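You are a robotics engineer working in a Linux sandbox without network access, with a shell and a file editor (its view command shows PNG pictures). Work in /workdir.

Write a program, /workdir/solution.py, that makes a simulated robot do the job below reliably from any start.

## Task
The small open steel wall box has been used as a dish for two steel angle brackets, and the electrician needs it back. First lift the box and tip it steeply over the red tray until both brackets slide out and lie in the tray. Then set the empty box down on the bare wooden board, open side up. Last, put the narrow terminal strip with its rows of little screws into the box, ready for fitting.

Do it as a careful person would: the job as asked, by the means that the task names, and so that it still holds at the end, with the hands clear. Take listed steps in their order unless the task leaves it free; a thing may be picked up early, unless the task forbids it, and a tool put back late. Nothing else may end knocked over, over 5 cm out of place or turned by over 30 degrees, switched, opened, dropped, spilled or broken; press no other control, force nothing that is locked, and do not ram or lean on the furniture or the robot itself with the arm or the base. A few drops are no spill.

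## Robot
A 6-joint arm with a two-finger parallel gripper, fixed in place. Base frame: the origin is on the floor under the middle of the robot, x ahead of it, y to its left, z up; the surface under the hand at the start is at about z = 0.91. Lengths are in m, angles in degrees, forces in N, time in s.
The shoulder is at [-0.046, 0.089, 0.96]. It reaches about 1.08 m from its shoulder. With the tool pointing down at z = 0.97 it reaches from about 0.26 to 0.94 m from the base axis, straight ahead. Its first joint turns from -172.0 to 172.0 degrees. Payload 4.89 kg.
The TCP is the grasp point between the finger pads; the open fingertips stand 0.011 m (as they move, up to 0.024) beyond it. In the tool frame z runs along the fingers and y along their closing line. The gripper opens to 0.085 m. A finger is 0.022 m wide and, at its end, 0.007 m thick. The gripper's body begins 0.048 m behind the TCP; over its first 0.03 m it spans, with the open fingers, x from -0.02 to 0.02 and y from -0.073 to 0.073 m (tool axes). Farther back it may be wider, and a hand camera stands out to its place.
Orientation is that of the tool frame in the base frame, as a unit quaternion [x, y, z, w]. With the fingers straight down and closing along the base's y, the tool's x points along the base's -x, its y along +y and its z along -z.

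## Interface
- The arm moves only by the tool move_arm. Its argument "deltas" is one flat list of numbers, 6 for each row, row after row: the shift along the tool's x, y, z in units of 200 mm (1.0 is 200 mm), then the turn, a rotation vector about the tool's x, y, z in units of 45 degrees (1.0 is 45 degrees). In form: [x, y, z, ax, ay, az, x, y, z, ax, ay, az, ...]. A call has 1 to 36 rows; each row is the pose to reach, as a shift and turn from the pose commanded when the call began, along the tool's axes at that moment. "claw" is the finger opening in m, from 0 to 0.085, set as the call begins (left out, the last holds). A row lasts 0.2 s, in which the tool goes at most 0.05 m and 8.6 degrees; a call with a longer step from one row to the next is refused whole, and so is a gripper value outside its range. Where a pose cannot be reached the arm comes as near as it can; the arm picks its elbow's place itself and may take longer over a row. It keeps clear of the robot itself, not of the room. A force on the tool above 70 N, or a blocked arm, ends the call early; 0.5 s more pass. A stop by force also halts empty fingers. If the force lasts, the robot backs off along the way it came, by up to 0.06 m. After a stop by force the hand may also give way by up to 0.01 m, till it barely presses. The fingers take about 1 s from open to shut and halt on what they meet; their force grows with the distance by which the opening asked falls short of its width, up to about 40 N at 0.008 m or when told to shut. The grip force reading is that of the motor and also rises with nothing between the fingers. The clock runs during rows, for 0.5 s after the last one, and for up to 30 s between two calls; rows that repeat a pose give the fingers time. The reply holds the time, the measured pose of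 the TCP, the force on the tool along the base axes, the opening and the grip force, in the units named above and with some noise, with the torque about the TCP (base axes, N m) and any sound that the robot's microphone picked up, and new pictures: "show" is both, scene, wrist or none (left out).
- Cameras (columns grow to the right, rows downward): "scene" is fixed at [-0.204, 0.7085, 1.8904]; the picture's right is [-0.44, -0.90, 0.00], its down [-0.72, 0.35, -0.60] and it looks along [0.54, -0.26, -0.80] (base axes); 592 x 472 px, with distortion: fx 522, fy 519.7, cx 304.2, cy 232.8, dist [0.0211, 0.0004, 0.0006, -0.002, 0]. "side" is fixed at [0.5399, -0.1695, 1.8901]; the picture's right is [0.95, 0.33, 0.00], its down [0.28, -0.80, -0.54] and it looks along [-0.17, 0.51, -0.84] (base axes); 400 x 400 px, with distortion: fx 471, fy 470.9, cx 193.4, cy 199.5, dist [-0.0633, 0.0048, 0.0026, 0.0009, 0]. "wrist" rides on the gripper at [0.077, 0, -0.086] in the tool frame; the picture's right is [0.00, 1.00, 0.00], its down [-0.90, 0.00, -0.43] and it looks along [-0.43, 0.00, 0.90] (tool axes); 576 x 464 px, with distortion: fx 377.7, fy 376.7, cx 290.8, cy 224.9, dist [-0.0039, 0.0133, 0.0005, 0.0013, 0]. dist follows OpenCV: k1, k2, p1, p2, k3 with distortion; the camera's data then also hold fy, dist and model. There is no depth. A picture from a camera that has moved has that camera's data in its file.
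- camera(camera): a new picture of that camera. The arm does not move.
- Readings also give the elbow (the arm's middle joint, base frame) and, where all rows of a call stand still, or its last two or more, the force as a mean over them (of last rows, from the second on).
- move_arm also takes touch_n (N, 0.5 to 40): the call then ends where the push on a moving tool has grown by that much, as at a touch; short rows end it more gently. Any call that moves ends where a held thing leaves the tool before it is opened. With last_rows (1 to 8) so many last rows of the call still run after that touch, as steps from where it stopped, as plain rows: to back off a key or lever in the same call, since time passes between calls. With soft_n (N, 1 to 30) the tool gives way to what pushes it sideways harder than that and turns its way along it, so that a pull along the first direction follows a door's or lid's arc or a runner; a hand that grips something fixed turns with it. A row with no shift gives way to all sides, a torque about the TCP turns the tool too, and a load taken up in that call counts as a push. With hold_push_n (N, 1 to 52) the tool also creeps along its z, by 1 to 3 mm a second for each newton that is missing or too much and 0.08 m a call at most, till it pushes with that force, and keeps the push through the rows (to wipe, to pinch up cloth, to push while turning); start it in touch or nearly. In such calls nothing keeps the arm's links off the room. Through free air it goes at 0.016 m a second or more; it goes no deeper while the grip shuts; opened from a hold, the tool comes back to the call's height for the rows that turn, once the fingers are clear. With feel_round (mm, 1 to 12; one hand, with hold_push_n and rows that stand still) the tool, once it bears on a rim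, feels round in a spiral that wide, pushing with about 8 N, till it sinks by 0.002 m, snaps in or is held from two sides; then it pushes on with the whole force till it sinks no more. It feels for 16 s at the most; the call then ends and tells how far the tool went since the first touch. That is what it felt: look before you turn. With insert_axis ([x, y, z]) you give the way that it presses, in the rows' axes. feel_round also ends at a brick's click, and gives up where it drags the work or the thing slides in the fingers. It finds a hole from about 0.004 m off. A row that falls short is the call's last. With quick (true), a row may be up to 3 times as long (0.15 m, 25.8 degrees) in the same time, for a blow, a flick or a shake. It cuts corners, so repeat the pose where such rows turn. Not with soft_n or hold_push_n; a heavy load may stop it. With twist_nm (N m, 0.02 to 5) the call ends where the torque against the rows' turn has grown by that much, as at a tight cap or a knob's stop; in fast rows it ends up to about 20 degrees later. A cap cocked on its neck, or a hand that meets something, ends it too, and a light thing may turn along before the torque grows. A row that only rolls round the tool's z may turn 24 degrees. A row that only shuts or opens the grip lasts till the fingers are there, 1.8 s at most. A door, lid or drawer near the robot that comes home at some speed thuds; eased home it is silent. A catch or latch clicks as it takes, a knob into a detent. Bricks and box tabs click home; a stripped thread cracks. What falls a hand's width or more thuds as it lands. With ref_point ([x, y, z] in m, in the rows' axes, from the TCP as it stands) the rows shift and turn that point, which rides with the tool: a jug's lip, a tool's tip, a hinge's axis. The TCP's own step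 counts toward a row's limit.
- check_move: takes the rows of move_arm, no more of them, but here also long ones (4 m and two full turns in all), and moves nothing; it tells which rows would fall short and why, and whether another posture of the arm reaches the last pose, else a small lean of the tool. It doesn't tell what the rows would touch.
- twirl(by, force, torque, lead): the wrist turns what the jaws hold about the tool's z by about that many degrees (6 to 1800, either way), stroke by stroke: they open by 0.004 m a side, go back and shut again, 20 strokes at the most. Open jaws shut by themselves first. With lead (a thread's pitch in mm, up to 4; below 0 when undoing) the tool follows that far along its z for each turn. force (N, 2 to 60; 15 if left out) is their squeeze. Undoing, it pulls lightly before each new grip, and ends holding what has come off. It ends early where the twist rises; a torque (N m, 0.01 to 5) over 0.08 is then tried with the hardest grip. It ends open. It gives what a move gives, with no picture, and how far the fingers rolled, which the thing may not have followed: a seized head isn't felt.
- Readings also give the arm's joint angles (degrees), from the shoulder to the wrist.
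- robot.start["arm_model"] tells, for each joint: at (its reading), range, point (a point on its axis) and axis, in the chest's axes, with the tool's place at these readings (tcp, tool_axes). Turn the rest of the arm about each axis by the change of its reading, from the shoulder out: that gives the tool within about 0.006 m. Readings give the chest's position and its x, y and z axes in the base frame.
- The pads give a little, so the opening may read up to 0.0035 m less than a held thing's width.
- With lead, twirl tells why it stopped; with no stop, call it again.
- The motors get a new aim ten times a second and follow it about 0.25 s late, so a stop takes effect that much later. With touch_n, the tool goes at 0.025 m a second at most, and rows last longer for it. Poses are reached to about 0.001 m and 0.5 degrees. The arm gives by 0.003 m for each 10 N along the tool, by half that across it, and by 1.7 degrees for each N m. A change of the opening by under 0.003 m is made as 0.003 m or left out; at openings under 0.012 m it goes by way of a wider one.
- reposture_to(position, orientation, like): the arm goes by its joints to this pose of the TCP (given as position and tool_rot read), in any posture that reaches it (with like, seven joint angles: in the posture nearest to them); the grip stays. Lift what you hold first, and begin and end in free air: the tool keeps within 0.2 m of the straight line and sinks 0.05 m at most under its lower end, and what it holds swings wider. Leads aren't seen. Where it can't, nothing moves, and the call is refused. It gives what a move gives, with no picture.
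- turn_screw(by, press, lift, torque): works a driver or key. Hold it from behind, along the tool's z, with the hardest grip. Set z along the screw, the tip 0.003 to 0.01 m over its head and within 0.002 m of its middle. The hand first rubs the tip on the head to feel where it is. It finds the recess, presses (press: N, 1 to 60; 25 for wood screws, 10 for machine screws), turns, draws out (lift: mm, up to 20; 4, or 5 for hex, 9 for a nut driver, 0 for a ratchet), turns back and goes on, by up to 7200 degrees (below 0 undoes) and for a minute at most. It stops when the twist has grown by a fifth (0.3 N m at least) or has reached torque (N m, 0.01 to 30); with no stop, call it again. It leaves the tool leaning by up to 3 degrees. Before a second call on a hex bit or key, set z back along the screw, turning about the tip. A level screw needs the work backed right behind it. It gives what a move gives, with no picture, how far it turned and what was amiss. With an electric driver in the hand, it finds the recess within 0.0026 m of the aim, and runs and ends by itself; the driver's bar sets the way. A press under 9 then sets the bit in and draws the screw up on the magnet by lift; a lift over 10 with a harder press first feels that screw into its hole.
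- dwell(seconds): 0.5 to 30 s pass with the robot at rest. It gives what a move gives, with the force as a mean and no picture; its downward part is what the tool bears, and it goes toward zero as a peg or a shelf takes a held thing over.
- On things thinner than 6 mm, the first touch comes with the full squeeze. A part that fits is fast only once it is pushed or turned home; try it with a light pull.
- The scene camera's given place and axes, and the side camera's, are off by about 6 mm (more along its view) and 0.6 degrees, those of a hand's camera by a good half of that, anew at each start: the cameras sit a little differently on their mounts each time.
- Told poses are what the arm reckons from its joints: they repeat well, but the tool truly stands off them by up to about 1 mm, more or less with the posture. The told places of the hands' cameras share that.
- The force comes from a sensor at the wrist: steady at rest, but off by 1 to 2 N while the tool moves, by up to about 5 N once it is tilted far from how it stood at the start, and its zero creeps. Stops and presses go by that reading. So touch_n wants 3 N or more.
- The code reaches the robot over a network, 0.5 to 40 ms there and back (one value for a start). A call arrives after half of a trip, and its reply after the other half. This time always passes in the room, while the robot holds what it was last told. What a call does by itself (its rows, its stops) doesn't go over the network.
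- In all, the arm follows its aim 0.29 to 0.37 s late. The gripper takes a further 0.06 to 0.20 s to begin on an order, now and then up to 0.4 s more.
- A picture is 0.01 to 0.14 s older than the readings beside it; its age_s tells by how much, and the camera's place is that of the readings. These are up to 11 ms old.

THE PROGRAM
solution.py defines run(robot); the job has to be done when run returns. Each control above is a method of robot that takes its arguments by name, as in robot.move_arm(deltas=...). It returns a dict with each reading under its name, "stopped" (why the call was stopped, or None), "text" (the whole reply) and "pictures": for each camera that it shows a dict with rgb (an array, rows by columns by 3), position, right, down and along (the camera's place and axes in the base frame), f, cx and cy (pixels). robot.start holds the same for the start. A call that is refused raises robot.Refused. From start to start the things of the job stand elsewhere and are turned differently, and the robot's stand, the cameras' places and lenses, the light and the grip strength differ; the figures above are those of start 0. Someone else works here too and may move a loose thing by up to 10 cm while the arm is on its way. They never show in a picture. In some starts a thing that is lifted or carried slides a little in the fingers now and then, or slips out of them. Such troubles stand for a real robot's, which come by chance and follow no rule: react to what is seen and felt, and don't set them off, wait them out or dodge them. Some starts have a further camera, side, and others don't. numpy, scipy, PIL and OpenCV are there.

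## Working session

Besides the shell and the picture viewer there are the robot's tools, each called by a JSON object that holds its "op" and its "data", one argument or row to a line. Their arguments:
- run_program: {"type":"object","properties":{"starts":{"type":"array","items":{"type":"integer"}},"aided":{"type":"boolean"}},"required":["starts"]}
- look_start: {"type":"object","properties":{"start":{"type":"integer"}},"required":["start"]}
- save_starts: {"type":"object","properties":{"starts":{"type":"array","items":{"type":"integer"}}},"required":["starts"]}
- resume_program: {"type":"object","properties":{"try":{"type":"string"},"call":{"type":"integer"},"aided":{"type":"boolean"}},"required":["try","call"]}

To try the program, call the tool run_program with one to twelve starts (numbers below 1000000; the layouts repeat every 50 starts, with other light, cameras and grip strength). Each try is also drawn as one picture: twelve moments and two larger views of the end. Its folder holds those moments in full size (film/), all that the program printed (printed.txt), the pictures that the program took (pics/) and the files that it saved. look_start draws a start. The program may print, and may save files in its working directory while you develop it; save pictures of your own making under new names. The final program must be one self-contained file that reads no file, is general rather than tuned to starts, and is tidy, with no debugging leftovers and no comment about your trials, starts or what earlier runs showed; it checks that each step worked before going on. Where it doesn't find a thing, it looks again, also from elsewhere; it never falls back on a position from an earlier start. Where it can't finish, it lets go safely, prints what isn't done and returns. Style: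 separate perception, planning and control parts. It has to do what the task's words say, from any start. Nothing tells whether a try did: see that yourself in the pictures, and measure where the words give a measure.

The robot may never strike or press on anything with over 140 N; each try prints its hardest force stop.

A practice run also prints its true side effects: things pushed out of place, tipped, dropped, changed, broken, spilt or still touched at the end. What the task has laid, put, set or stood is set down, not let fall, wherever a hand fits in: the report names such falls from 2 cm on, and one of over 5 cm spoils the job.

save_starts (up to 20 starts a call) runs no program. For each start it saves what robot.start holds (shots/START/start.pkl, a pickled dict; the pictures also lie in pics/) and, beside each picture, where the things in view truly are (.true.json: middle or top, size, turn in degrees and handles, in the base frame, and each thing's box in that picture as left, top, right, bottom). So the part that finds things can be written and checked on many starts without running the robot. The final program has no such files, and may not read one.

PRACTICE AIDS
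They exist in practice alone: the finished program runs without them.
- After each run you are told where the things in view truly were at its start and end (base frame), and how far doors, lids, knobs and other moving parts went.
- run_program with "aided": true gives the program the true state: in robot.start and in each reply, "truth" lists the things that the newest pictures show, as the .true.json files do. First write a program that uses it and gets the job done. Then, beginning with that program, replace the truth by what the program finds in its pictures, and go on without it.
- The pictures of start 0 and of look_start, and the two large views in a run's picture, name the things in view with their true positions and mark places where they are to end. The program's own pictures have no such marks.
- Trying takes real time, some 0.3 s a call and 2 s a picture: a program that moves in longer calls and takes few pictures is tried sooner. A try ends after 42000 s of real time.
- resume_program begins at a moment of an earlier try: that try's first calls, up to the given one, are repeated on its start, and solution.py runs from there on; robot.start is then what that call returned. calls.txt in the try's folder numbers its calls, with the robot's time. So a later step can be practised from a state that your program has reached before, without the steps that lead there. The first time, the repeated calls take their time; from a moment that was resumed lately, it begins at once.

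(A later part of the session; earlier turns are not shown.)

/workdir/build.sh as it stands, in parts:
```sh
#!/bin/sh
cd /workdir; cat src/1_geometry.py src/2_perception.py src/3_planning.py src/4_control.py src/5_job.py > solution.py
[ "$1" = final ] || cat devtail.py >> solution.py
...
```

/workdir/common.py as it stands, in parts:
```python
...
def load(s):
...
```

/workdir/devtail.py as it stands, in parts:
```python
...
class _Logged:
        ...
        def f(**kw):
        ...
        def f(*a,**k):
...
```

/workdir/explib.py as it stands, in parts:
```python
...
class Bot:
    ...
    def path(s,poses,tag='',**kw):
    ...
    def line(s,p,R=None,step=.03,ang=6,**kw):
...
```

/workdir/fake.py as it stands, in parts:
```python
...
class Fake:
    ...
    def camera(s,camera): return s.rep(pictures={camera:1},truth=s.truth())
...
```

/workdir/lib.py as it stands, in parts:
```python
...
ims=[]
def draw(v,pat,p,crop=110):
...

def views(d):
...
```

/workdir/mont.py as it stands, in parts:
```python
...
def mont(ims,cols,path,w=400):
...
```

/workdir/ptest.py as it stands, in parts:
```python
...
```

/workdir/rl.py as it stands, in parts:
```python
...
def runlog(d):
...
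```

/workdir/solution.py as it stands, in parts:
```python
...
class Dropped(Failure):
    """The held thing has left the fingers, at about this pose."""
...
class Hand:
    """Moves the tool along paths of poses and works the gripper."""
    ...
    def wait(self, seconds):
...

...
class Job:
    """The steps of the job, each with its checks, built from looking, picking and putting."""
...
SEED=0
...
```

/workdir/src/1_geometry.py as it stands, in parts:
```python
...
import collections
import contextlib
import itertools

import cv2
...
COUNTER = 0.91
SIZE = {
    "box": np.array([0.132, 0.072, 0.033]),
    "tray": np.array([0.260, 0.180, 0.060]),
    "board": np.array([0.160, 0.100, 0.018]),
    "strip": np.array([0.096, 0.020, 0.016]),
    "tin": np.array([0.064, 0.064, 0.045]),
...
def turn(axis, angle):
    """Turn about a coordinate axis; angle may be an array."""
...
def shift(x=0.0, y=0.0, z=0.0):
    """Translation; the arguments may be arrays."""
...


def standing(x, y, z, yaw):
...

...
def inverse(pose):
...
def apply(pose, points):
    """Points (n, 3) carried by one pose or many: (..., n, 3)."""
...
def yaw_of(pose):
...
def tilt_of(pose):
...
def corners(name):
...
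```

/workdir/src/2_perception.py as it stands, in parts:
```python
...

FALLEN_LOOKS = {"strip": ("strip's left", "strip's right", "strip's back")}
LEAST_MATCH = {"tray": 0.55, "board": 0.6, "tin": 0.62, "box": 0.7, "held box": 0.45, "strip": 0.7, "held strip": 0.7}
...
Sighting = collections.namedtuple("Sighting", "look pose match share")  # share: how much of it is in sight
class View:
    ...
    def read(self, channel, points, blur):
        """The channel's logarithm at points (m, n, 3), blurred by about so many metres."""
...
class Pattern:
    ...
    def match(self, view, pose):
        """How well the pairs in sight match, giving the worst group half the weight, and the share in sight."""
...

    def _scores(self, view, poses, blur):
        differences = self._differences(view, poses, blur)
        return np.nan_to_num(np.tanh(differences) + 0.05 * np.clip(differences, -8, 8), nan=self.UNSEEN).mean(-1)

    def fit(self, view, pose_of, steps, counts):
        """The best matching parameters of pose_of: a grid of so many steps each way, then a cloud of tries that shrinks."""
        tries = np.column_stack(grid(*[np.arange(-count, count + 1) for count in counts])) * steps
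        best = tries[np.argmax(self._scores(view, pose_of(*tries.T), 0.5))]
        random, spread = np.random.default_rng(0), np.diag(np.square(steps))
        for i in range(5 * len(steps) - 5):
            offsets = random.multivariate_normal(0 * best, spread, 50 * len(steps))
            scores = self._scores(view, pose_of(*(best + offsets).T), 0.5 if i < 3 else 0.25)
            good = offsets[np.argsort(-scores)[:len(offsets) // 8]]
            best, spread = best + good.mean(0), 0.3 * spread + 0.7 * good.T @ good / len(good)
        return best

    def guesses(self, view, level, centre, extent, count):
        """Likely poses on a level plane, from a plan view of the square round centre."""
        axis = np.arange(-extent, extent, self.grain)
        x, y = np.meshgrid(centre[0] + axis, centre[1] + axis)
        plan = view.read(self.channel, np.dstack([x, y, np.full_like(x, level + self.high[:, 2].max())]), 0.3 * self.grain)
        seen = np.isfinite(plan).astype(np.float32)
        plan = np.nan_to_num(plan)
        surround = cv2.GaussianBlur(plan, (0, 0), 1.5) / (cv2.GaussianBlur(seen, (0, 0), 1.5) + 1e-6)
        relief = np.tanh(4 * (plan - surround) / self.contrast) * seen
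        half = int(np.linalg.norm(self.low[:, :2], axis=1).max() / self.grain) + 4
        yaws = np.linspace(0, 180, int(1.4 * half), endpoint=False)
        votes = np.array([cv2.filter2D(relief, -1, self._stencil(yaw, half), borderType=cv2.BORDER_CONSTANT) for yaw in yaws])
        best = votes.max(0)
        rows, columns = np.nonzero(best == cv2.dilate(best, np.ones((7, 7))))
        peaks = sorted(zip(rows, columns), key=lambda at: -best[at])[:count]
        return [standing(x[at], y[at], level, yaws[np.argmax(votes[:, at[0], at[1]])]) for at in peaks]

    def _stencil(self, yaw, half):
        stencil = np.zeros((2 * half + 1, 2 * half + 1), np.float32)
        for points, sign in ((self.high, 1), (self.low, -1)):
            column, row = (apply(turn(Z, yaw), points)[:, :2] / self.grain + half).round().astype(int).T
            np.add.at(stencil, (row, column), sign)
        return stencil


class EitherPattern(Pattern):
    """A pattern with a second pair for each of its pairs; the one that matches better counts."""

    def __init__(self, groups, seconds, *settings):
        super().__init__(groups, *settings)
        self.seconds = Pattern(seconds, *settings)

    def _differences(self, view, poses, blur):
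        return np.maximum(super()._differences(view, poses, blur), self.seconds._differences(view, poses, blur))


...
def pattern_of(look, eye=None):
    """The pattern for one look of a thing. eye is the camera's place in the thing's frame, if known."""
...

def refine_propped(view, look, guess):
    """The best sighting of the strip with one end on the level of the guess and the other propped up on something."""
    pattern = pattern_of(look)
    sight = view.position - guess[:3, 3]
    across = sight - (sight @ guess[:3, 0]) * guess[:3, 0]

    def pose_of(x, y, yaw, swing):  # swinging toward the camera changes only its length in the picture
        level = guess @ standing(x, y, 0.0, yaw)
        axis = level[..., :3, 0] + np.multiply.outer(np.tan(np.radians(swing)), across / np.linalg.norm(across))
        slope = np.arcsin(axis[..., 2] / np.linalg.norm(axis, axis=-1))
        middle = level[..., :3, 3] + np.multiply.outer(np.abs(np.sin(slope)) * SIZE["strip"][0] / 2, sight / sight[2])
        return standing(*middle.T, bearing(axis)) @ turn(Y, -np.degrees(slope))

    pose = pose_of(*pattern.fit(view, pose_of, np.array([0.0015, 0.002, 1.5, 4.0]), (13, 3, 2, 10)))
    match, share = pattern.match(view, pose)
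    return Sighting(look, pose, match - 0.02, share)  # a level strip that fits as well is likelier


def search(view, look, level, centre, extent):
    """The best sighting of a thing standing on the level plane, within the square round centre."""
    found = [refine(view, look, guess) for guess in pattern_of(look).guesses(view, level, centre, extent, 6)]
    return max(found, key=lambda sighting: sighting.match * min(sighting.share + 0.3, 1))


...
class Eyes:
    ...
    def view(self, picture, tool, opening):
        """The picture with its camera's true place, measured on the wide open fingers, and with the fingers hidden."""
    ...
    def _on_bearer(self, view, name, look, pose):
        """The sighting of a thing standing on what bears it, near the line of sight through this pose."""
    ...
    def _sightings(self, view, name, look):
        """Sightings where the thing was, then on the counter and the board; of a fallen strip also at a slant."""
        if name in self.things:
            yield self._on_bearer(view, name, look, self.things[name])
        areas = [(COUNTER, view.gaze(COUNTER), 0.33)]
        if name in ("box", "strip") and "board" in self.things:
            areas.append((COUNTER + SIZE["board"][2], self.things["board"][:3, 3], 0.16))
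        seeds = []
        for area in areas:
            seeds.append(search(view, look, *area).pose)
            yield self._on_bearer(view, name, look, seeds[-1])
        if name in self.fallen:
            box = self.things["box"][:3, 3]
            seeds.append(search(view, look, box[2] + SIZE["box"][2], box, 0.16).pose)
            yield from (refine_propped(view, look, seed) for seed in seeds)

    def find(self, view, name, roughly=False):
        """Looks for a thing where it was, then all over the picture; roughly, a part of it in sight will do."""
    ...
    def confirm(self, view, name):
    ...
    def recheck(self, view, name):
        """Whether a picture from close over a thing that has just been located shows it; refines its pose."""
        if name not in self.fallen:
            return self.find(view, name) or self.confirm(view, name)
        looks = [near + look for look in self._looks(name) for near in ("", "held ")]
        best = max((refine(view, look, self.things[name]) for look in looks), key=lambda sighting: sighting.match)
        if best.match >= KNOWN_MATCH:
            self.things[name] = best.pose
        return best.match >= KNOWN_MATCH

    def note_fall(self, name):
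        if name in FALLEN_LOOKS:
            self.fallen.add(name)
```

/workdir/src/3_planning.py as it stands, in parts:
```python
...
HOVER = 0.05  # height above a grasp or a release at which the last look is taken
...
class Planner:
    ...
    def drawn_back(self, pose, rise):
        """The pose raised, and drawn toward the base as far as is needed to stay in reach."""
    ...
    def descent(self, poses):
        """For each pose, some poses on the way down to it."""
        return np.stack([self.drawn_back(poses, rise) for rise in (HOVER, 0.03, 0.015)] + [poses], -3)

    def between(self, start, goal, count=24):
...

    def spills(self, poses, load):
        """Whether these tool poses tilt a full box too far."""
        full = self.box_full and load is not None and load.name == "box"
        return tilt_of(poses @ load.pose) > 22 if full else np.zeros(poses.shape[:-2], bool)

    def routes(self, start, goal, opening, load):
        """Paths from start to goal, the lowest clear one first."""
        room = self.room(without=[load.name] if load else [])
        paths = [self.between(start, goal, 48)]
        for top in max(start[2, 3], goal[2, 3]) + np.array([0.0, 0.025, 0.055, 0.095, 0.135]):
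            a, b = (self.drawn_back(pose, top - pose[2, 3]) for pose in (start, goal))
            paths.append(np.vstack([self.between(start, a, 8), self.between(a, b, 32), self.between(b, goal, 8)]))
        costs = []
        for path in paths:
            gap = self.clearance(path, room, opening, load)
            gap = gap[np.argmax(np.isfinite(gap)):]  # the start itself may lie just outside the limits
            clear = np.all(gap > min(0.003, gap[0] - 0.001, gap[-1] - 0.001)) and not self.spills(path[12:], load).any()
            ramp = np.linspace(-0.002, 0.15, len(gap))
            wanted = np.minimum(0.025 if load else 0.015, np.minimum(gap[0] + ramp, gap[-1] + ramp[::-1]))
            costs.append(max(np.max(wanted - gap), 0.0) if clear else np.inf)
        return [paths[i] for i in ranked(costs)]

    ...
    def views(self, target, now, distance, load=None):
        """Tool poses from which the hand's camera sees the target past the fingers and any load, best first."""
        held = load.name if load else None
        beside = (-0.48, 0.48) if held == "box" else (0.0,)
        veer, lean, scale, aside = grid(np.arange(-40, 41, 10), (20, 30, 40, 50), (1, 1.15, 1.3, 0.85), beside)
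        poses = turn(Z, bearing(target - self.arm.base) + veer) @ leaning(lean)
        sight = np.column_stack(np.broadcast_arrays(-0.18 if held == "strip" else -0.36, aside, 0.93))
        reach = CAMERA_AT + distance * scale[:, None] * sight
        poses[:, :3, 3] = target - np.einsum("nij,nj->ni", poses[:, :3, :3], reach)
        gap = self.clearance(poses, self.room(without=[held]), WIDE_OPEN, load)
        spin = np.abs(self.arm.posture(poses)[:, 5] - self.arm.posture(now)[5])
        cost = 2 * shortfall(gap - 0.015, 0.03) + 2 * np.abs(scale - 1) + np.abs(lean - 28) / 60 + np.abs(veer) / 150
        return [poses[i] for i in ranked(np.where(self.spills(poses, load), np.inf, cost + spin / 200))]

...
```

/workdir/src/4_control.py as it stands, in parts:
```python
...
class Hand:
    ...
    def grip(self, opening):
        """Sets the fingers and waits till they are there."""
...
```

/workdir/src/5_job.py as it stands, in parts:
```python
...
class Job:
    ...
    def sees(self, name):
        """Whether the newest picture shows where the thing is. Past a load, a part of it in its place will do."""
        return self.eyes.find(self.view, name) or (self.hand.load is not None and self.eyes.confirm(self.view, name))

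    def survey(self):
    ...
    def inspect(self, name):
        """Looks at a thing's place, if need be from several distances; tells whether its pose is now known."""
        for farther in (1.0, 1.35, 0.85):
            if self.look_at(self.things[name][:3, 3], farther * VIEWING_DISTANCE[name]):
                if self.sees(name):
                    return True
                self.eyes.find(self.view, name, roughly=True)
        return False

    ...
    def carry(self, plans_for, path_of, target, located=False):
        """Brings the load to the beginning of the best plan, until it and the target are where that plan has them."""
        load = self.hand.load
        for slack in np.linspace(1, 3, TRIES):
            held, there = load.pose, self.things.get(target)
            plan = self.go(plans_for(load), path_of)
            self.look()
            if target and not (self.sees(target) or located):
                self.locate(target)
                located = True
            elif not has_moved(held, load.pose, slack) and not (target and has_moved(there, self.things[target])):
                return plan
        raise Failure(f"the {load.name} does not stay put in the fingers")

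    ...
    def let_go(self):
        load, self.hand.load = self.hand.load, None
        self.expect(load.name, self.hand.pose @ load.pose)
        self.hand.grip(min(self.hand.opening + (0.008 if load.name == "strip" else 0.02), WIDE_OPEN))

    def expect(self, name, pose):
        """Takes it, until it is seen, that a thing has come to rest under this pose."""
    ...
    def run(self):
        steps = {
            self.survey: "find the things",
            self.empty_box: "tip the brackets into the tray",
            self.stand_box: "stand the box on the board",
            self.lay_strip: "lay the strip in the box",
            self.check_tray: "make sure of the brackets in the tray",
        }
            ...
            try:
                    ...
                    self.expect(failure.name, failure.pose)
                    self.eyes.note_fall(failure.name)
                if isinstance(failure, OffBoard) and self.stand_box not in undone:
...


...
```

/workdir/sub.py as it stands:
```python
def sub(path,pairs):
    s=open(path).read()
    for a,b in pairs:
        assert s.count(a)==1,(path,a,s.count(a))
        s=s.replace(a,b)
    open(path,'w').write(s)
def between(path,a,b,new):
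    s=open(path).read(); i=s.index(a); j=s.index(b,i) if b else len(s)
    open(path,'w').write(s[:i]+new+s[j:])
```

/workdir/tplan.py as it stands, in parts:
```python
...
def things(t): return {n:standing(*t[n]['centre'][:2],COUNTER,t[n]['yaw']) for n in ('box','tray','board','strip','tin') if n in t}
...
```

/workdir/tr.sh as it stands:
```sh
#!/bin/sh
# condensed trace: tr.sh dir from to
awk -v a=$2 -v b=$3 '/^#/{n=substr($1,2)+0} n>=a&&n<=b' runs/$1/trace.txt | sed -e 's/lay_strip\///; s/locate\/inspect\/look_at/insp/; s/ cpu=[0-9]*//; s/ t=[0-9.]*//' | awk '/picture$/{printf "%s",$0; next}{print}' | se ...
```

```bash
cd /workdir && cat > t40.py <<'E'
import glob,re,numpy as np
for d in sorted(glob.glob('runs/0[12]*')):
    try: t=open(d+'/trace.txt').read().split('\n')
    except: continue
    last={}; out=[]; tag=''
    for l in t:
        if l.startswith('#'): tag=' '.join(l.split()[:2])
        m=re.search(r'(find|recheck) (\w+) (rough )?\[\s*([-\d.e]+)\s+([-\d.e]+)\s+([-\d.e]+)\s*\] yaw ([-\d.]+)',l)
        if m:
            n=m[2]; p=np.array([float(m[4]),float(m[5])]); y=float(m[7])
            if n in last and np.linalg.norm(p-last[n][0])>0.015 and (n in('board','tray','tin') or 'pick' in tag): out.append(f"{tag[:40]} {n} {np.linalg.norm(p-last[n][0])*1000:.0f}mm {(y-last[n][1]+90)%180-90:.0f}deg")
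            last[n]=(p,y)
    if out: print(d,out)
E
python t40.py | cut -c1-260; ./tr.sh 024_start177 36 100 140
```

```text
runs/019_start12 ['#66 lay_strip/pick/locate/inspect/look_a strip 79mm 1deg']
runs/019_start19 ['#101 lay_strip/pick strip 71mm 1deg']
runs/019_start7 ['#66 lay_strip/pick/locate/inspect/look_a strip 94mm 2deg']
runs/020_start52 ['#207 lay_strip/pick strip 17mm 0deg', '#225 lay_strip/pick/locate/inspect/look_ strip 22mm -1deg', '#229 lay_strip/pick strip 17mm 0deg']
runs/022_start62 ['#72 lay_strip/pick/locate/inspect/look_a strip 55mm -3deg']
runs/023_start62 ['#66 lay_strip/pick/locate/inspect/look_a strip 68mm -0deg']
runs/024_start12 ['#86 lay_strip/pick/locate/inspect/look_a strip 59mm 0deg']
runs/024_start173 ['#12 empty_box/locate/inspect/look_at tray 62mm -90deg']
runs/024_start174 ['#62 lay_strip/pick/locate/inspect/look_a strip 54mm -1deg']
runs/024_start175 ['#60 lay_strip/pick/locate/inspect/look_a strip 85mm -0deg']
#36 empty_box p=[0.2248, 0.8374, 1.0818] op=0.0719 F=[-0.2, 0.0, -2.8] 
#37 empty_box p=[0.2739, 0.8072, 1.0121] op=0.0719 F=[-1.9, -0.9, -3.4] 
#38 empty_box picture in_hand box [-0.2, 0.3, -0.1, 0.1]
#40 stand_box/insp/go p=[0.5145, 0.7351, 1.125] op=0.0719 F=[-1.8, -1.0, -2.4] 
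#41 stand_box/insp picture in_hand box [1.5, -0.8, -1.6, 0.0]
 find board [0.7532 0.6814 0.91 ] yaw 32.1 tilt 0.0
#43 stand_box/put/carry/go p=[0.6657, 0.6938, 1.0386] op=0.004 F=[-1.7, -0.6, -1.4] stopped in row 7: the held thing left the tool; the comm
#45 stand_box/take_box/insp/go p=[0.6358, 0.6783, 1.063] op=0.0 F=[-0.6, 0.0, -0.8] 
#46 stand_box/take_box/insp p=[0.6359, 0.6782, 1.0629] op=0.0851 F=[-0.8, 0.2, -0.8] {'claw': 0.085} 
#47 stand_box/take_box/insp picture find box [0.6354 0.7347 0.91 ] yaw 30.8 tilt 0.0
#49 stand_box/take_box/pick/go p=[0.6259, 0.7295, 0.9844] op=0.0851 F=[-1.2, -0.4, -1.6] 
#50 stand_box/take_box/pick picture find box [0.6359 0.7345 0.91 ] yaw 30.9 tilt 0.0
 recheck box [0.6359 0.7345 0.91 ] yaw 30.9 tilt 0.0
#51 stand_box/take_box/pick/close_on p=[0.628, 0.7298, 0.9344] op=0.0851 F=[-1.8, -1.0, -0.7] {'touch_n': 4.0} 
#52 stand_box/take_box/pick/close_on/is_in_reach picture in_hand box [-0.4, 0.1, -0.3, 0.3]
#53 stand_box/take_box/pick/close_on p=[0.628, 0.7298, 0.9345] op=0.0719 F=[-0.6, -0.7, -0.1] {'claw': 0.0} 
#54 stand_box/take_box/pick/close_on p=[0.6278, 0.7294, 1.0031] op=0.0719 F=[-1.0, -0.4, -3.5] 
#56 stand_box/insp/go p=[0.5154, 0.737, 1.1253] op=0.0343 F=[-1.1, -0.9, -2.0] stopped in row 6: the held thing left the tool; the commande 
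#58 stand_box/take_box/insp/go p=[0.4732, 0.7028, 1.0631] op=0.0 F=[-0.9, -0.3, -1.5] 
#59 stand_box/take_box/insp p=[0.4732, 0.703, 1.063] op=0.0851 F=[-0.6, -0.1, -1.3] {'claw': 0.085} 
#60 stand_box/take_box/insp picture find box [0.5505 0.7469 0.91 ] yaw 42.2 tilt 0.0
#62 stand_box/take_box/pick/go p=[0.5286, 0.7268, 0.9842] op=0.0851 F=[-1.3, -0.8, -1.5] 
#63 stand_box/take_box/pick picture find box [0.5512 0.7464 0.91 ] yaw 42.2 tilt 0.0
 recheck box [0.5512 0.7464 0.91 ] yaw 42.2 tilt 0.0
#64 stand_box/take_box/pick/close_on p=[0.5286, 0.7262, 0.9339] op=0.0851 F=[-1.2, -0.8, -1.9] {'touch_n': 4.0} 
#65 stand_box/take_box/pick/close_on/is_in_reach picture in_hand box [-0.9, 0.0, -0.1, 0.8]
#66 stand_box/take_box/pick/close_on p=[0.5286, 0.7261, 0.9341] op=0.0719 F=[-0.8, -0.3, -1.0] {'claw': 0.0} 
#67 stand_box/take_box/pick/close_on p=[0.5289, 0.7264, 1.0037] op=0.0719 F=[-1.1, -0.6, -3.6] 
#69 stand_box/insp/go p=[0.5144, 0.737, 1.1259] op=0.0525 F=[-1.9, -0.9, -1.8] stopped in row 5: the held thing left the tool; the commande 
#71 stand_box/take_box/insp/go p=[0.4891, 0.7156, 1.0628] op=0.0 F=[-1.0, -0.6, -0.1] 
#72 stand_box/take_box/insp p=[0.4891, 0.7155, 1.0628] op=0.0851 F=[-1.2, -0.6, -0.1] {'claw': 0.085} 
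#73 stand_box/take_box/insp picture find box [0.5204 0.7334 0.91 ] yaw 11.9 tilt 0.0
#75 stand_box/take_box/pick/go p=[0.4912, 0.7273, 0.9848] op=0.0851 F=[-1.6, -0.6, -0.7] 
#76 stand_box/take_box/pick picture find box [0.5207 0.7331 0.91 ] yaw 11.9 tilt 0.0
 recheck box [0.5207 0.7331 0.91 ] yaw 11.9 tilt 0.0
#77 stand_box/take_box/pick/close_on p=[0.4914, 0.7269, 0.9335] op=0.0851 F=[-1.6, -0.5, -0.8] {'touch_n': 4.0} 
#78 stand_box/take_box/pick/close_on/is_in_reach picture in_hand box [-0.5, -0.1, -0.1, 0.2]
#79 stand_box/take_box/pick/close_on p=[0.4913, 0.7269, 0.9336] op=0.0719 F=[-1.4, -0.5, 0.4] {'claw': 0.0} 
#80 stand_box/take_box/pick/close_on p=[0.4916, 0.7267, 1.0044] op=0.0719 F=[-1.4, -0.9, -2.6] 
#82 stand_box/insp/go p=[0.5149, 0.7376, 1.125] op=0.0719 F=[-1.4, -1.0, -3.2] 
#83 stand_box/insp picture in_hand box [1.4, -1.3, -2.0, 0.9]
 find board [0.7526 0.6816 0.91 ] yaw 31.8 tilt 0.0
#85 stand_box/put/carry/go p=[0.7247, 0.6669, 1.0032] op=0.0719 F=[-1.9, 0.5, -2.5] 
#86 stand_box/put/carry picture in_hand box [-0.3, -0.1, -1.3, 3.3]
 find board no
 confirm board False
#87 stand_box/put p=[0.7249, 0.6688, 0.9563] op=0.0719 F=[-1.1, -0.3, -1.4] {'touch_n': 4.0} stopped in row 20: the force on the tool change
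#88 stand_box/put/let_go p=[0.7248, 0.6678, 0.9562] op=0.0851 F=[-1.2, 0.0, -1.3] {'claw': 0.085} 
#89 stand_box/put p=[0.7245, 0.668, 1.0038] op=0.0851 F=[-1.8, -0.8, -2.0] 
#91 stand_box/check_box/insp/go p=[0.6933, 0.6558, 1.081] op=0.0851 F=[-1.1, -0.3, -1.5] 
#92 stand_box/check_box/insp picture find box [0.7507 0.6821 0.928 ] yaw 26.4 tilt 0.0
#94 insp/go p=[0.2448, 0.5509, 1.0532] op=0.0851 F=[-0.9, -0.3, -0.2] 
#95 insp picture find strip [0.2862 0.5987 0.91 ] yaw 121.8 tilt 0.0
#96 pick p=[0.2447, 0.5509, 1.0532] op=0.0446 F=[-1.1, 0.1, -0.4] {'claw': 0.044} 
#98 pick/go p=[0.2837, 0.6022, 0.9876] op=0.0446 F=[-1.5, 1.2, 0.8] 
#99 pick picture find strip [0.2863 0.599 0.91 ] yaw 121.7 tilt 0.0
 recheck strip [0.2863 0.599 0.91 ] yaw 121.7 tilt 0.0
#100 pick/close_on p=[0.2838, 0.6027, 0.937] op=0.0446 F=[-0.8, 0.9, 1.3] {'touch_n': 4.0} 
```

```bash
cd /workdir && cat data.py | head -40; cat t22.py; cat runs/025_start69/printed.txt | head -20; ls runs/025_start69/pics | head -80 | tr '\n' ' '; python - <<'E'
from lib import *
for e in runlog('runs/025_start69'):
    if e['n'] in (50,53): print(e['n'],[t for t in e['truth'] if 'box' in t['name']])
E
```

```text
import glob,os,pickle
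from rl import runlog
def allruns(pat='runs/0*_start*'):
    return [d for d in sorted(glob.glob(pat)) if d<'runs/011' and os.path.exists(d+'/log.json') and len(glob.glob(d+'/pics/*.png'))>15]
def pics(tags,cam='wrist',pat='runs/0*_start*',first=False):
    for d in allruns(pat):
        seen=set()
        for e in runlog(d):
            if e['cam']==cam and (tags is None or e['tag'] in tags) and not(first and e['tag'] in seen):
                seen.add(e['tag']); e['run']=d.split('/')[1].replace('_start','s'); yield e
exec(open('lib.py').read())
import sys
d=sys.argv[1]; ns=[int(x) for x in sys.argv[2:]]
L=[e for e in runlog(d) if e['cam']=='wrist' and e['n']>0]
print([(e['n'],e['tag'].split('/')[-1]) for e in L][:70])
mont([(f"{e['n']} {e['tag']}",e['pic']['rgb'][:,:,::-1]) for e in L if e['n'] in ns],3,'v/a.jpg',560)
from [0.43 0.74 1.01] ['empty_box', 'carry'] [([0.416, 0.72, 0.958], 31)]
Setback while trying to tip the brackets into the tray: the box slipped out of the fingers.
Setback while trying to tip the brackets into the tray: the box is nowhere to be seen.
Setback while trying to tip the brackets into the tray: the box is nowhere to be seen.
Setback while trying to tip the brackets into the tray: the box is nowhere to be seen.
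Not done: tip the brackets into the tray; stand the box on the board; lay the strip in the box; make sure of the brackets in the tray
000_scene.json 000_scene.png 000_side.json 000_side.png 000_wrist.json 000_wrist.png 003_wrist.json 003_wrist.png 007_wrist.json 007_wrist.png 011_wrist.json 011_wrist.png 014_wrist.json 014_wrist.png 018_wrist.json 018_wrist.png 021_wrist.json 021_wrist.png 025_wrist.json 025_wrist.png 028_wrist.json 028_wrist.png 032_wrist.json 032_wrist.png 038_wrist.json 038_wrist.png 040_wrist.json 040_wrist.png 049_scene.json 049_scene.png 050_wrist.json 050_wrist.png 053_wrist.json 053_wrist.png 057_wrist.json 057_wrist.png 060_wrist.json 060_wrist.png 064_wrist.json 064_wrist.png 067_wrist.json 067_wrist.png 071_wrist.json 071_wrist.png 075_wrist.json 075_wrist.png 078_wrist.json 078_wrist.png 082_wrist.json 082_wrist.png 085_wrist.json 085_wrist.png 089_wrist.json 089_wrist.png 093_wrist.json 093_wrist.png 096_wrist.json 096_wrist.png 100_wrist.json 100_wrist.png 104_wrist.json 104_wrist.png 107_wrist.json 107_wrist.png 111_wrist.json 111_wrist.png 116_wrist.json 116_wrist.png 119_wrist.json 119_wrist.png 122_wrist.json 122_wrist.png 143_wrist.json 143_wrist.png 146_wrist.json 146_wrist.png 150_wrist.json 150_wrist.png 153_wrist.json 153_wrist.png 50 [{'name': 'double back box', 'centre': [0.416, 0.72, 0.958], 'size': [0.132, 0.072, 0.033], 'yaw': 54.0, 'tilt': 31, 'foot_top_z': [0.91, 1.006]}]
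53 [{'name': 'double back box', 'centre': [0.416, 0.72, 0.958], 'size': [0.132, 0.072, 0.033], 'yaw': 54.0, 'tilt': 31, 'foot_top_z': [0.91, 1.006]}]
```

```bash
cd /workdir && cp -r src src_w6 && PYTHONPATH=. python - <<'E'
from sub import *
P='src/2_perception.py'
between(P,"    def guesses(self","    def _stencil",'''    def guesses(self, view, plane, extent, count):
        """Likely poses on the plane z = 0 of a frame, from a plan view of the square round its origin."""
        axis = np.arange(-extent, extent, self.grain)
        x, y = np.meshgrid(axis, axis)
        plan = view.read(self.channel, apply(plane, np.dstack([x, y, np.full_like(x, self.high[:, 2].max())])), 0.3 * self.grain)
        seen = np.isfinite(plan).astype(np.float32)
        plan = np.nan_to_num(plan)
        surround = cv2.GaussianBlur(plan, (0, 0), 1.5) / (cv2.GaussianBlur(seen, (0, 0), 1.5) + 1e-6)
        relief = np.tanh(4 * (plan - surround) / self.contrast) * seen
        votes = np.array([cv2.filter2D(relief, -1, stencil, borderType=cv2.BORDER_CONSTANT) for stencil in self._stencils])
        best = votes.max(0)
        rows, columns = np.nonzero(best == cv2.dilate(best, np.ones((7, 7))))
        peaks = sorted(zip(rows, columns), key=lambda at: -best[at])[:count]
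        return [plane @ standing(x[at], y[at], 0.0, 180 * np.argmax(votes[:, at[0], at[1]]) / len(votes)) for at in peaks]

''')
between(P,"    def _stencil(","class EitherPattern",'''    @functools.cached_property
    def _stencils(self):
        """The pattern as it shows in a plan view, at even steps through half a turn."""
        half = int(np.linalg.norm(self.low[:, :2], axis=1).max() / self.grain) + 4
        stencils = np.zeros((int(1.4 * half), 2 * half + 1, 2 * half + 1), np.float32)
        for stencil, yaw in zip(stencils, np.linspace(0, 180, len(stencils), endpoint=False)):
            for points, sign in ((self.high, 1), (self.low, -1)):
                column, row = (apply(turn(Z, yaw), points)[:, :2] / self.grain + half).round().astype(int).T
                np.add.at(stencil, (row, column), sign)
        return stencils


''')
sub(P,[("pattern_of(look).guesses(view, level, centre, extent, 6)]","pattern_of(look).guesses(view, shift(*centre[:2], level), extent, 6)]")])
sub('src/1_geometry.py',[("import contextlib\n","import contextlib\nimport functools\n")])
E
cat > t41.py <<'E'
from lib import *
def tilted(axis_dir,slope): return turn(Z,axis_dir)@turn(Y,-slope)@turn(Z,-axis_dir)
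def search_tilted(view,centre,dbg=False):
    pattern=pattern_of("box"); G=[]; t=time.process_time()
    for slope in (11,22,33,44):
        for d in np.linspace(0,360,int(slope/1.8),endpoint=False):
            for along in (-.06,-.03,0,.03,.06)[::2 if slope<15 else 1]:
                rise=0.05*np.sin(np.radians(slope))
                plane=standing(*centre[:2],COUNTER+rise,d)@shift(along)@turn(Y,-slope)
                G+=pattern.guesses(view,plane,0.14,2)
    G=np.array(G); s=pattern._scores(view,G,0.5); o=np.argsort(-s)[:12]
    t1=time.process_time()-t; out=[]
    for i in o:
        g=G[i]; sight=g[:3,3]-view.position; sight/=np.linalg.norm(sight)
        def pose_of(x,y,far,roll,pitch,yaw):
            return shift(*np.multiply.outer(sight,far))@g@shift(x,y,.033)@turn(X,roll)@turn(Y,pitch)@turn(Z,yaw)@shift(z=-.033)
        p=pose_of(*pattern.fit(view,pose_of,np.array([.002,.0012,.005,4,3,1.5]),(1,1,1,1,1,1)))
        out.append((*pattern.match(view,p),p,s[i]))
    if dbg:
        print(len(G),t1,time.process_time()-t)
        for m,sh,p,s0 in out: print(f"  {s0:.2f} m {m:.2f} sh {sh:.2f}",(p@[0,0,.0165,1])[:3]*1000,f"yaw {yaw_of(p):.0f} tilt {tilt_of(p):.0f} low {apply(p,corners('box'))[:,2].min():.3f}")
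    return max(out,key=lambda o:o[0]*min(o[1]+.3,1))
if __name__=='__main__':
  for e,v in views('runs/025_start69'):
    if e['n'] in(53,57,60):
        m,sh,p,_=search_tilted(v,np.array([.43,.74]),True); ims.append((f"{e['n']} {m:.2f}",draw(v,pattern_of('box'),p,140)))
  mont(ims,3,'v/a.jpg',600)
E
python t41.py
```

```text
576 22.915735155999997 25.283252537000003
  0.99 m 0.75 sh 1.00 [412.3 707.7 974. ] yaw 54 tilt 49 low 0.906
  0.94 m 0.82 sh 1.00 [414.5 719.5 960.1] yaw -126 tilt 37 low 0.905
  0.87 m 0.82 sh 1.00 [414.5 719.5 960.1] yaw -126 tilt 37 low 0.905
  0.87 m 0.82 sh 1.00 [414.5 719.5 960.1] yaw -126 tilt 37 low 0.905
  0.86 m 0.82 sh 1.00 [414.5 719.5 960.1] yaw -126 tilt 37 low 0.905
  0.85 m 0.82 sh 1.00 [414.5 719.5 960.1] yaw -126 tilt 37 low 0.905
  0.84 m 0.75 sh 1.00 [406.8 714.2 969.3] yaw -126 tilt 36 low 0.912
  0.83 m 0.82 sh 1.00 [414.5 719.5 960.1] yaw 54 tilt 37 low 0.905
  0.83 m 0.72 sh 1.00 [414.5 710.7 968.5] yaw 54 tilt 44 low 0.904
  0.82 m 0.75 sh 1.00 [406.8 714.2 969.3] yaw -126 tilt 36 low 0.912
  0.82 m 0.82 sh 1.00 [414.5 719.5 960. ] yaw 54 tilt 37 low 0.905
  0.80 m 0.82 sh 1.00 [414.5 719.5 960.1] yaw 54 tilt 37 low 0.905
```

View /workdir/v/a.jpg

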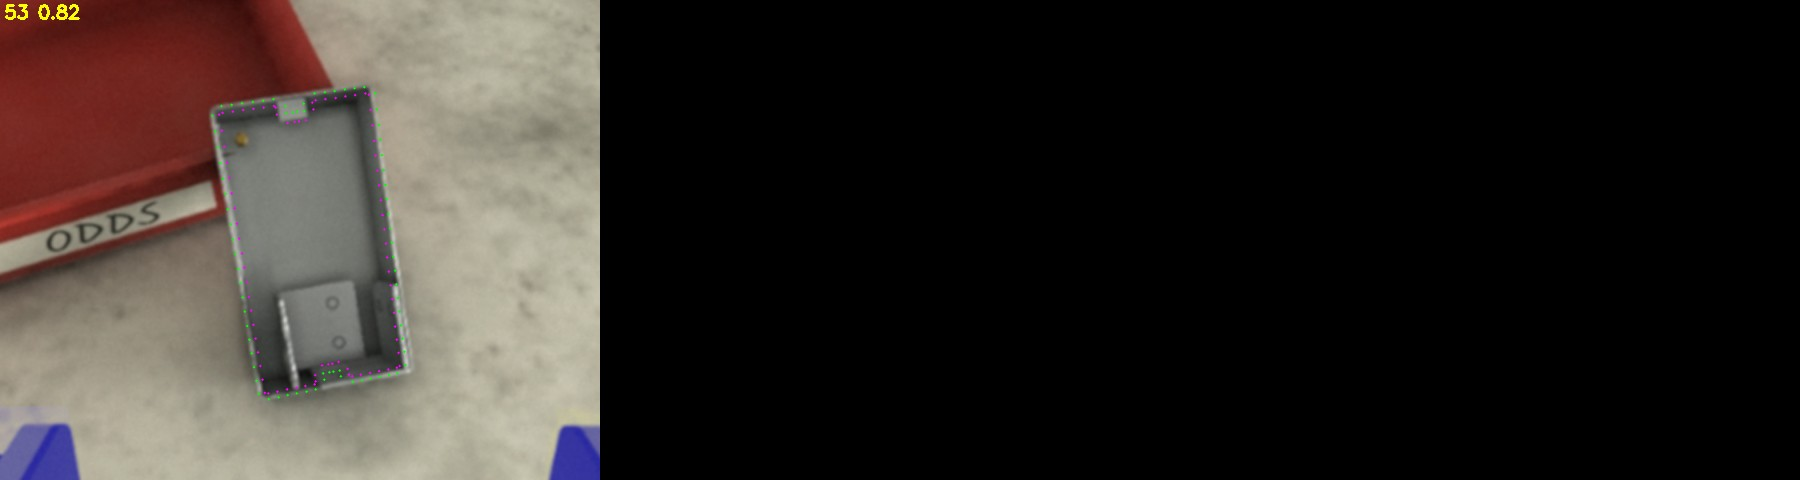

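```bash
cd /workdir && PYTHONPATH=. python - <<'E'
from sub import *
P='src/2_perception.py'
sub(P,[
('''FALLEN_LOOKS = {"strip": ("strip's left", "strip's right", "strip's back")}''','''FALLEN_LOOKS = {"box": (), "strip": ("strip's left", "strip's right", "strip's back")}'''),
('''def refine_propped(view, look, guess):''','''def refine_propped_strip(view, look, guess):'''),
('''def search(view, look, level, centre, extent):''','''def refine_propped_box(view, guess):
    """The best sighting near the guess of the box at a slant, with its lowest corner on the counter."""
    pattern, rim = pattern_of("box"), shift(z=SIZE["box"][2])
    sight = (guess @ rim)[:3, 3] - view.position

    def pose_of(x, y, roll, pitch, yaw):
        pose = guess @ rim @ standing(x, y, 0.0, yaw) @ turn(Y, pitch) @ turn(X, roll) @ inverse(rim)
        lowest = apply(pose, corners("box"))[..., 2].min(-1)
        return shift(*np.multiply.outer(sight / sight[2], COUNTER - lowest)) @ pose

    pose = pose_of(*pattern.fit(view, pose_of, np.array([0.002, 0.0012, 3.5, 3.0, 1.5]), (2, 1, 3, 3, 1)))
    match, share = pattern.match(view, pose)
    return Sighting("box", pose, match - 0.02, share)  # a level box that fits as well is likelier


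def propped_box_guesses(view, centre):
    """The likeliest poses of the box at a slant near centre, from plan views of planes that slope every way."""
    pattern, guesses = pattern_of("box"), []
    for slope, ways, feet in ((13, 6, (-0.08, -0.02)), (27, 10, (-0.09, -0.05, -0.01)), (41, 14, (-0.08, -0.05, -0.02))):
        for way, foot in itertools.product(np.linspace(0, 360, ways, endpoint=False), feet):
            plane = standing(*centre[:2], COUNTER, way) @ shift(foot) @ turn(Y, -slope) @ shift(0.05)
            guesses += pattern.guesses(view, plane, 0.14, 2)
    return sorted(guesses, key=lambda guess: -pattern.scores(view, guess[None], 0.5)[0])[:10]


def search(view, look, level, centre, extent):'''),
('''        """Sightings where the thing was, then on the counter and the board; of a fallen strip also at a slant."""
        if name in self.things:
            yield self._on_bearer(view, name, look, self.things[name])
''','''        """Sightings where the thing was, then on the counter and the board; of a fallen thing also at a slant."""
        if name in self.things:
            yield self._on_bearer(view, name, look, self.things[name])
'''),
('''        if name in self.fallen:
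            box = self.things["box"][:3, 3]
            seeds.append(search(view, look, box[2] + SIZE["box"][2], box, 0.16).pose)
            yield from (refine_propped(view, look, seed) for seed in seeds)
''','''        if name == "strip" and name in self.fallen:
            box = self.things["box"][:3, 3]
            seeds.append(search(view, look, box[2] + SIZE["box"][2], box, 0.16).pose)
            yield from (refine_propped_strip(view, look, seed) for seed in seeds)
        if name == "box" and name in self.fallen:
            yield refine_propped_box(view, self.things[name])
            yield from (refine_propped_box(view, seed) for seed in propped_box_guesses(view, self.things[name][:3, 3]))
'''),
('''        if name not in self.fallen:
            return self.find(view, name) or self.confirm(view, name)
''','''        if name not in self.fallen or name == "box":
            return self.find(view, name) or self.confirm(view, name)
'''),
('''    def note_fall(self, name):
        if name in FALLEN_LOOKS:
            self.fallen.add(name)
''','''    def note_set_down(self, name):
        """A thing that has been set down lies level, though not for certain the right way up if it has other looks."""
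        if not FALLEN_LOOKS[name]:
            self.fallen.discard(name)
'''),
])
s=open(P).read().replace('self._scores(','self.scores(').replace('def _scores(','def scores('); open(P,'w').write(s)
sub('src/3_planning.py',[
('''        """For each pose, some poses on the way down to it."""
        return np.stack([self.drawn_back(poses, rise) for rise in (HOVER, 0.03, 0.015)] + [poses], -3)
''','''        """For each pose, some poses on the way down to it, which is square to the fingers' closing line."""
        above = [self.drawn_back(poses @ shift(y=-rise * poses[..., 2, 1]), rise) for rise in (HOVER, 0.03, 0.015)]
        return np.stack(above + [poses], -3)
'''),
('''    def spills(self, poses, load):
        """Whether these tool poses tilt a full box too far."""
        full = self.box_full and load is not None and load.name == "box"
        return tilt_of(poses @ load.pose) > 22 if full else np.zeros(poses.shape[:-2], bool)
''','''    def spills(self, poses, now, load):
        """Whether these tool poses tilt a full box too far, and farther than the pose now does."""
        if not (self.box_full and load and load.name == "box"):
            return np.zeros(poses.shape[:-2], bool)
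        return tilt_of(poses @ load.pose) > max(22, tilt_of(now @ load.pose) + 3)
'''),
("not self.spills(path[12:], load).any()","not self.spills(path, start, load).any()"),
("self.spills(poses, load), np.inf","self.spills(poses, now, load), np.inf"),
])
sub('src/5_job.py',[
("self.eyes.note_fall(failure.name)","self.eyes.fallen.add(failure.name)"),
('''        self.expect(load.name, self.hand.pose @ load.pose)
        self.hand.grip(min''','''        self.expect(load.name, self.hand.pose @ load.pose)
        self.eyes.note_set_down(load.name)
        self.hand.grip(min'''),
('''        return self.eyes.find(self.view, name) or (self.hand.load is not None and self.eyes.confirm(self.view, name))
''','''        load = self.hand.load
        checks = (self.eyes.find, self.eyes.confirm) if load else (self.eyes.find,)
        return any(check(self.view, name) for check in checks[::-1 if load and load.name == "box" else 1])
'''),
('''        for farther in (1.0, 1.35, 0.85):
''','''        for farther in (0.65, 1.0, 1.35) if self.hand.load else (1.0, 1.35, 0.85):
'''),
])
E
cat > t41.py <<'E'
from lib import *
for e,v in views('runs/025_start69'):
    if e['n'] in(53,57,60):
        t=time.process_time(); G=propped_box_guesses(v,np.array([.43,.74,0])); t1=time.process_time()-t
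        for g in G:
            s=refine_propped_box(v,g); p=s.pose
            print(f"m {s.match:.2f} sh {s.share:.2f}",(p@[0,0,.0165,1])[:3]*1000,f"yaw {yaw_of(p):.0f} tilt {tilt_of(p):.0f} from {tilt_of(g):.0f}")
        print(t1,time.process_time()-t)
E
python t41.py
```

```text
m 0.73 sh 1.00 [410.2 705.2 979.7] yaw 55 tilt 53 from 41
m 0.79 sh 1.00 [415.5 719.3 958.9] yaw -127 tilt 31 from 41
m 0.79 sh 1.00 [415.5 719.4 958.9] yaw -127 tilt 31 from 41
m 0.79 sh 1.00 [415.5 719.4 958.9] yaw -127 tilt 31 from 27
m 0.79 sh 1.00 [415.5 719.3 958.9] yaw -127 tilt 31 from 27
m 0.73 sh 1.00 [410.2 705.3 979.6] yaw 55 tilt 52 from 41
m 0.79 sh 1.00 [415.5 719.4 958.9] yaw 53 tilt 31 from 27
m 0.79 sh 1.00 [415.5 719.4 958.9] yaw 53 tilt 31 from 41
m 0.73 sh 1.00 [410.2 705.2 979.7] yaw 55 tilt 53 from 41
m 0.79 sh 1.00 [415.5 719.4 958.9] yaw 53 tilt 31 from 27
6.969290341 8.956420367
```

```bash
cd /workdir && cat > droptail4.py <<'E'

_run=run
def run(robot):
    rng=np.random.default_rng(SEED+int(abs(robot.start['position'][0])*1e4)+int(robot.start['pictures']['wrist']['f']*100)); left={'empty_box':1,'stand_box':3}
    call=Hand._call; jobs=[]; init=Job.__init__
    def keep(s,r): init(s,r); jobs.append(s)
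    Job.__init__=keep
    def dropping(H,rows,**o):
        import traceback
        names=[f.name for f in traceback.extract_stack()]; step=[n for n in names if n in left]
        if H.load and H.load.name=='box' and step and left[step[0]] and 'go' in names and not o and len(rows)>2:
            T=jobs[0].things; ok=[]
            for k in range(1,len(rows)):
                for n in('tray','board'):
                    d=(np.abs((inverse(T[n])@rows[k]@H.load.pose)[:2,3])-SIZE[n][:2]/2).max()
                    if -.005<d<.04: ok.append(k+1)
            if ok and rng.random()<.75:
                left[step[0]]-=1; k=rng.choice(ok); call(H,rows[:k]); load,H.load=H.load,None; at=H.pose@load.pose
                H.grip(.085); H.wait(.6)
                T=H.robot.camera(camera='scene')['truth']+H.robot.camera(camera='wrist')['truth']
                print('from',at[:3,3].round(2),[n for n in names if n in('empty_box','stand_box','locate','carry','park')],[(t['centre'],t.get('tilt')) for t in T if 'box' in t['name']][:1])
                raise Dropped('box',at)
        return call(H,rows,**o)
    Hand._call=dropping
    _run(robot)
E
(cat src/[1-5]*.py devtail.py; echo SEED=0; cat droptail4.py) > solution.py; python -c "import ast;ast.parse(open('solution.py').read())"
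```

```text
(no output)
```

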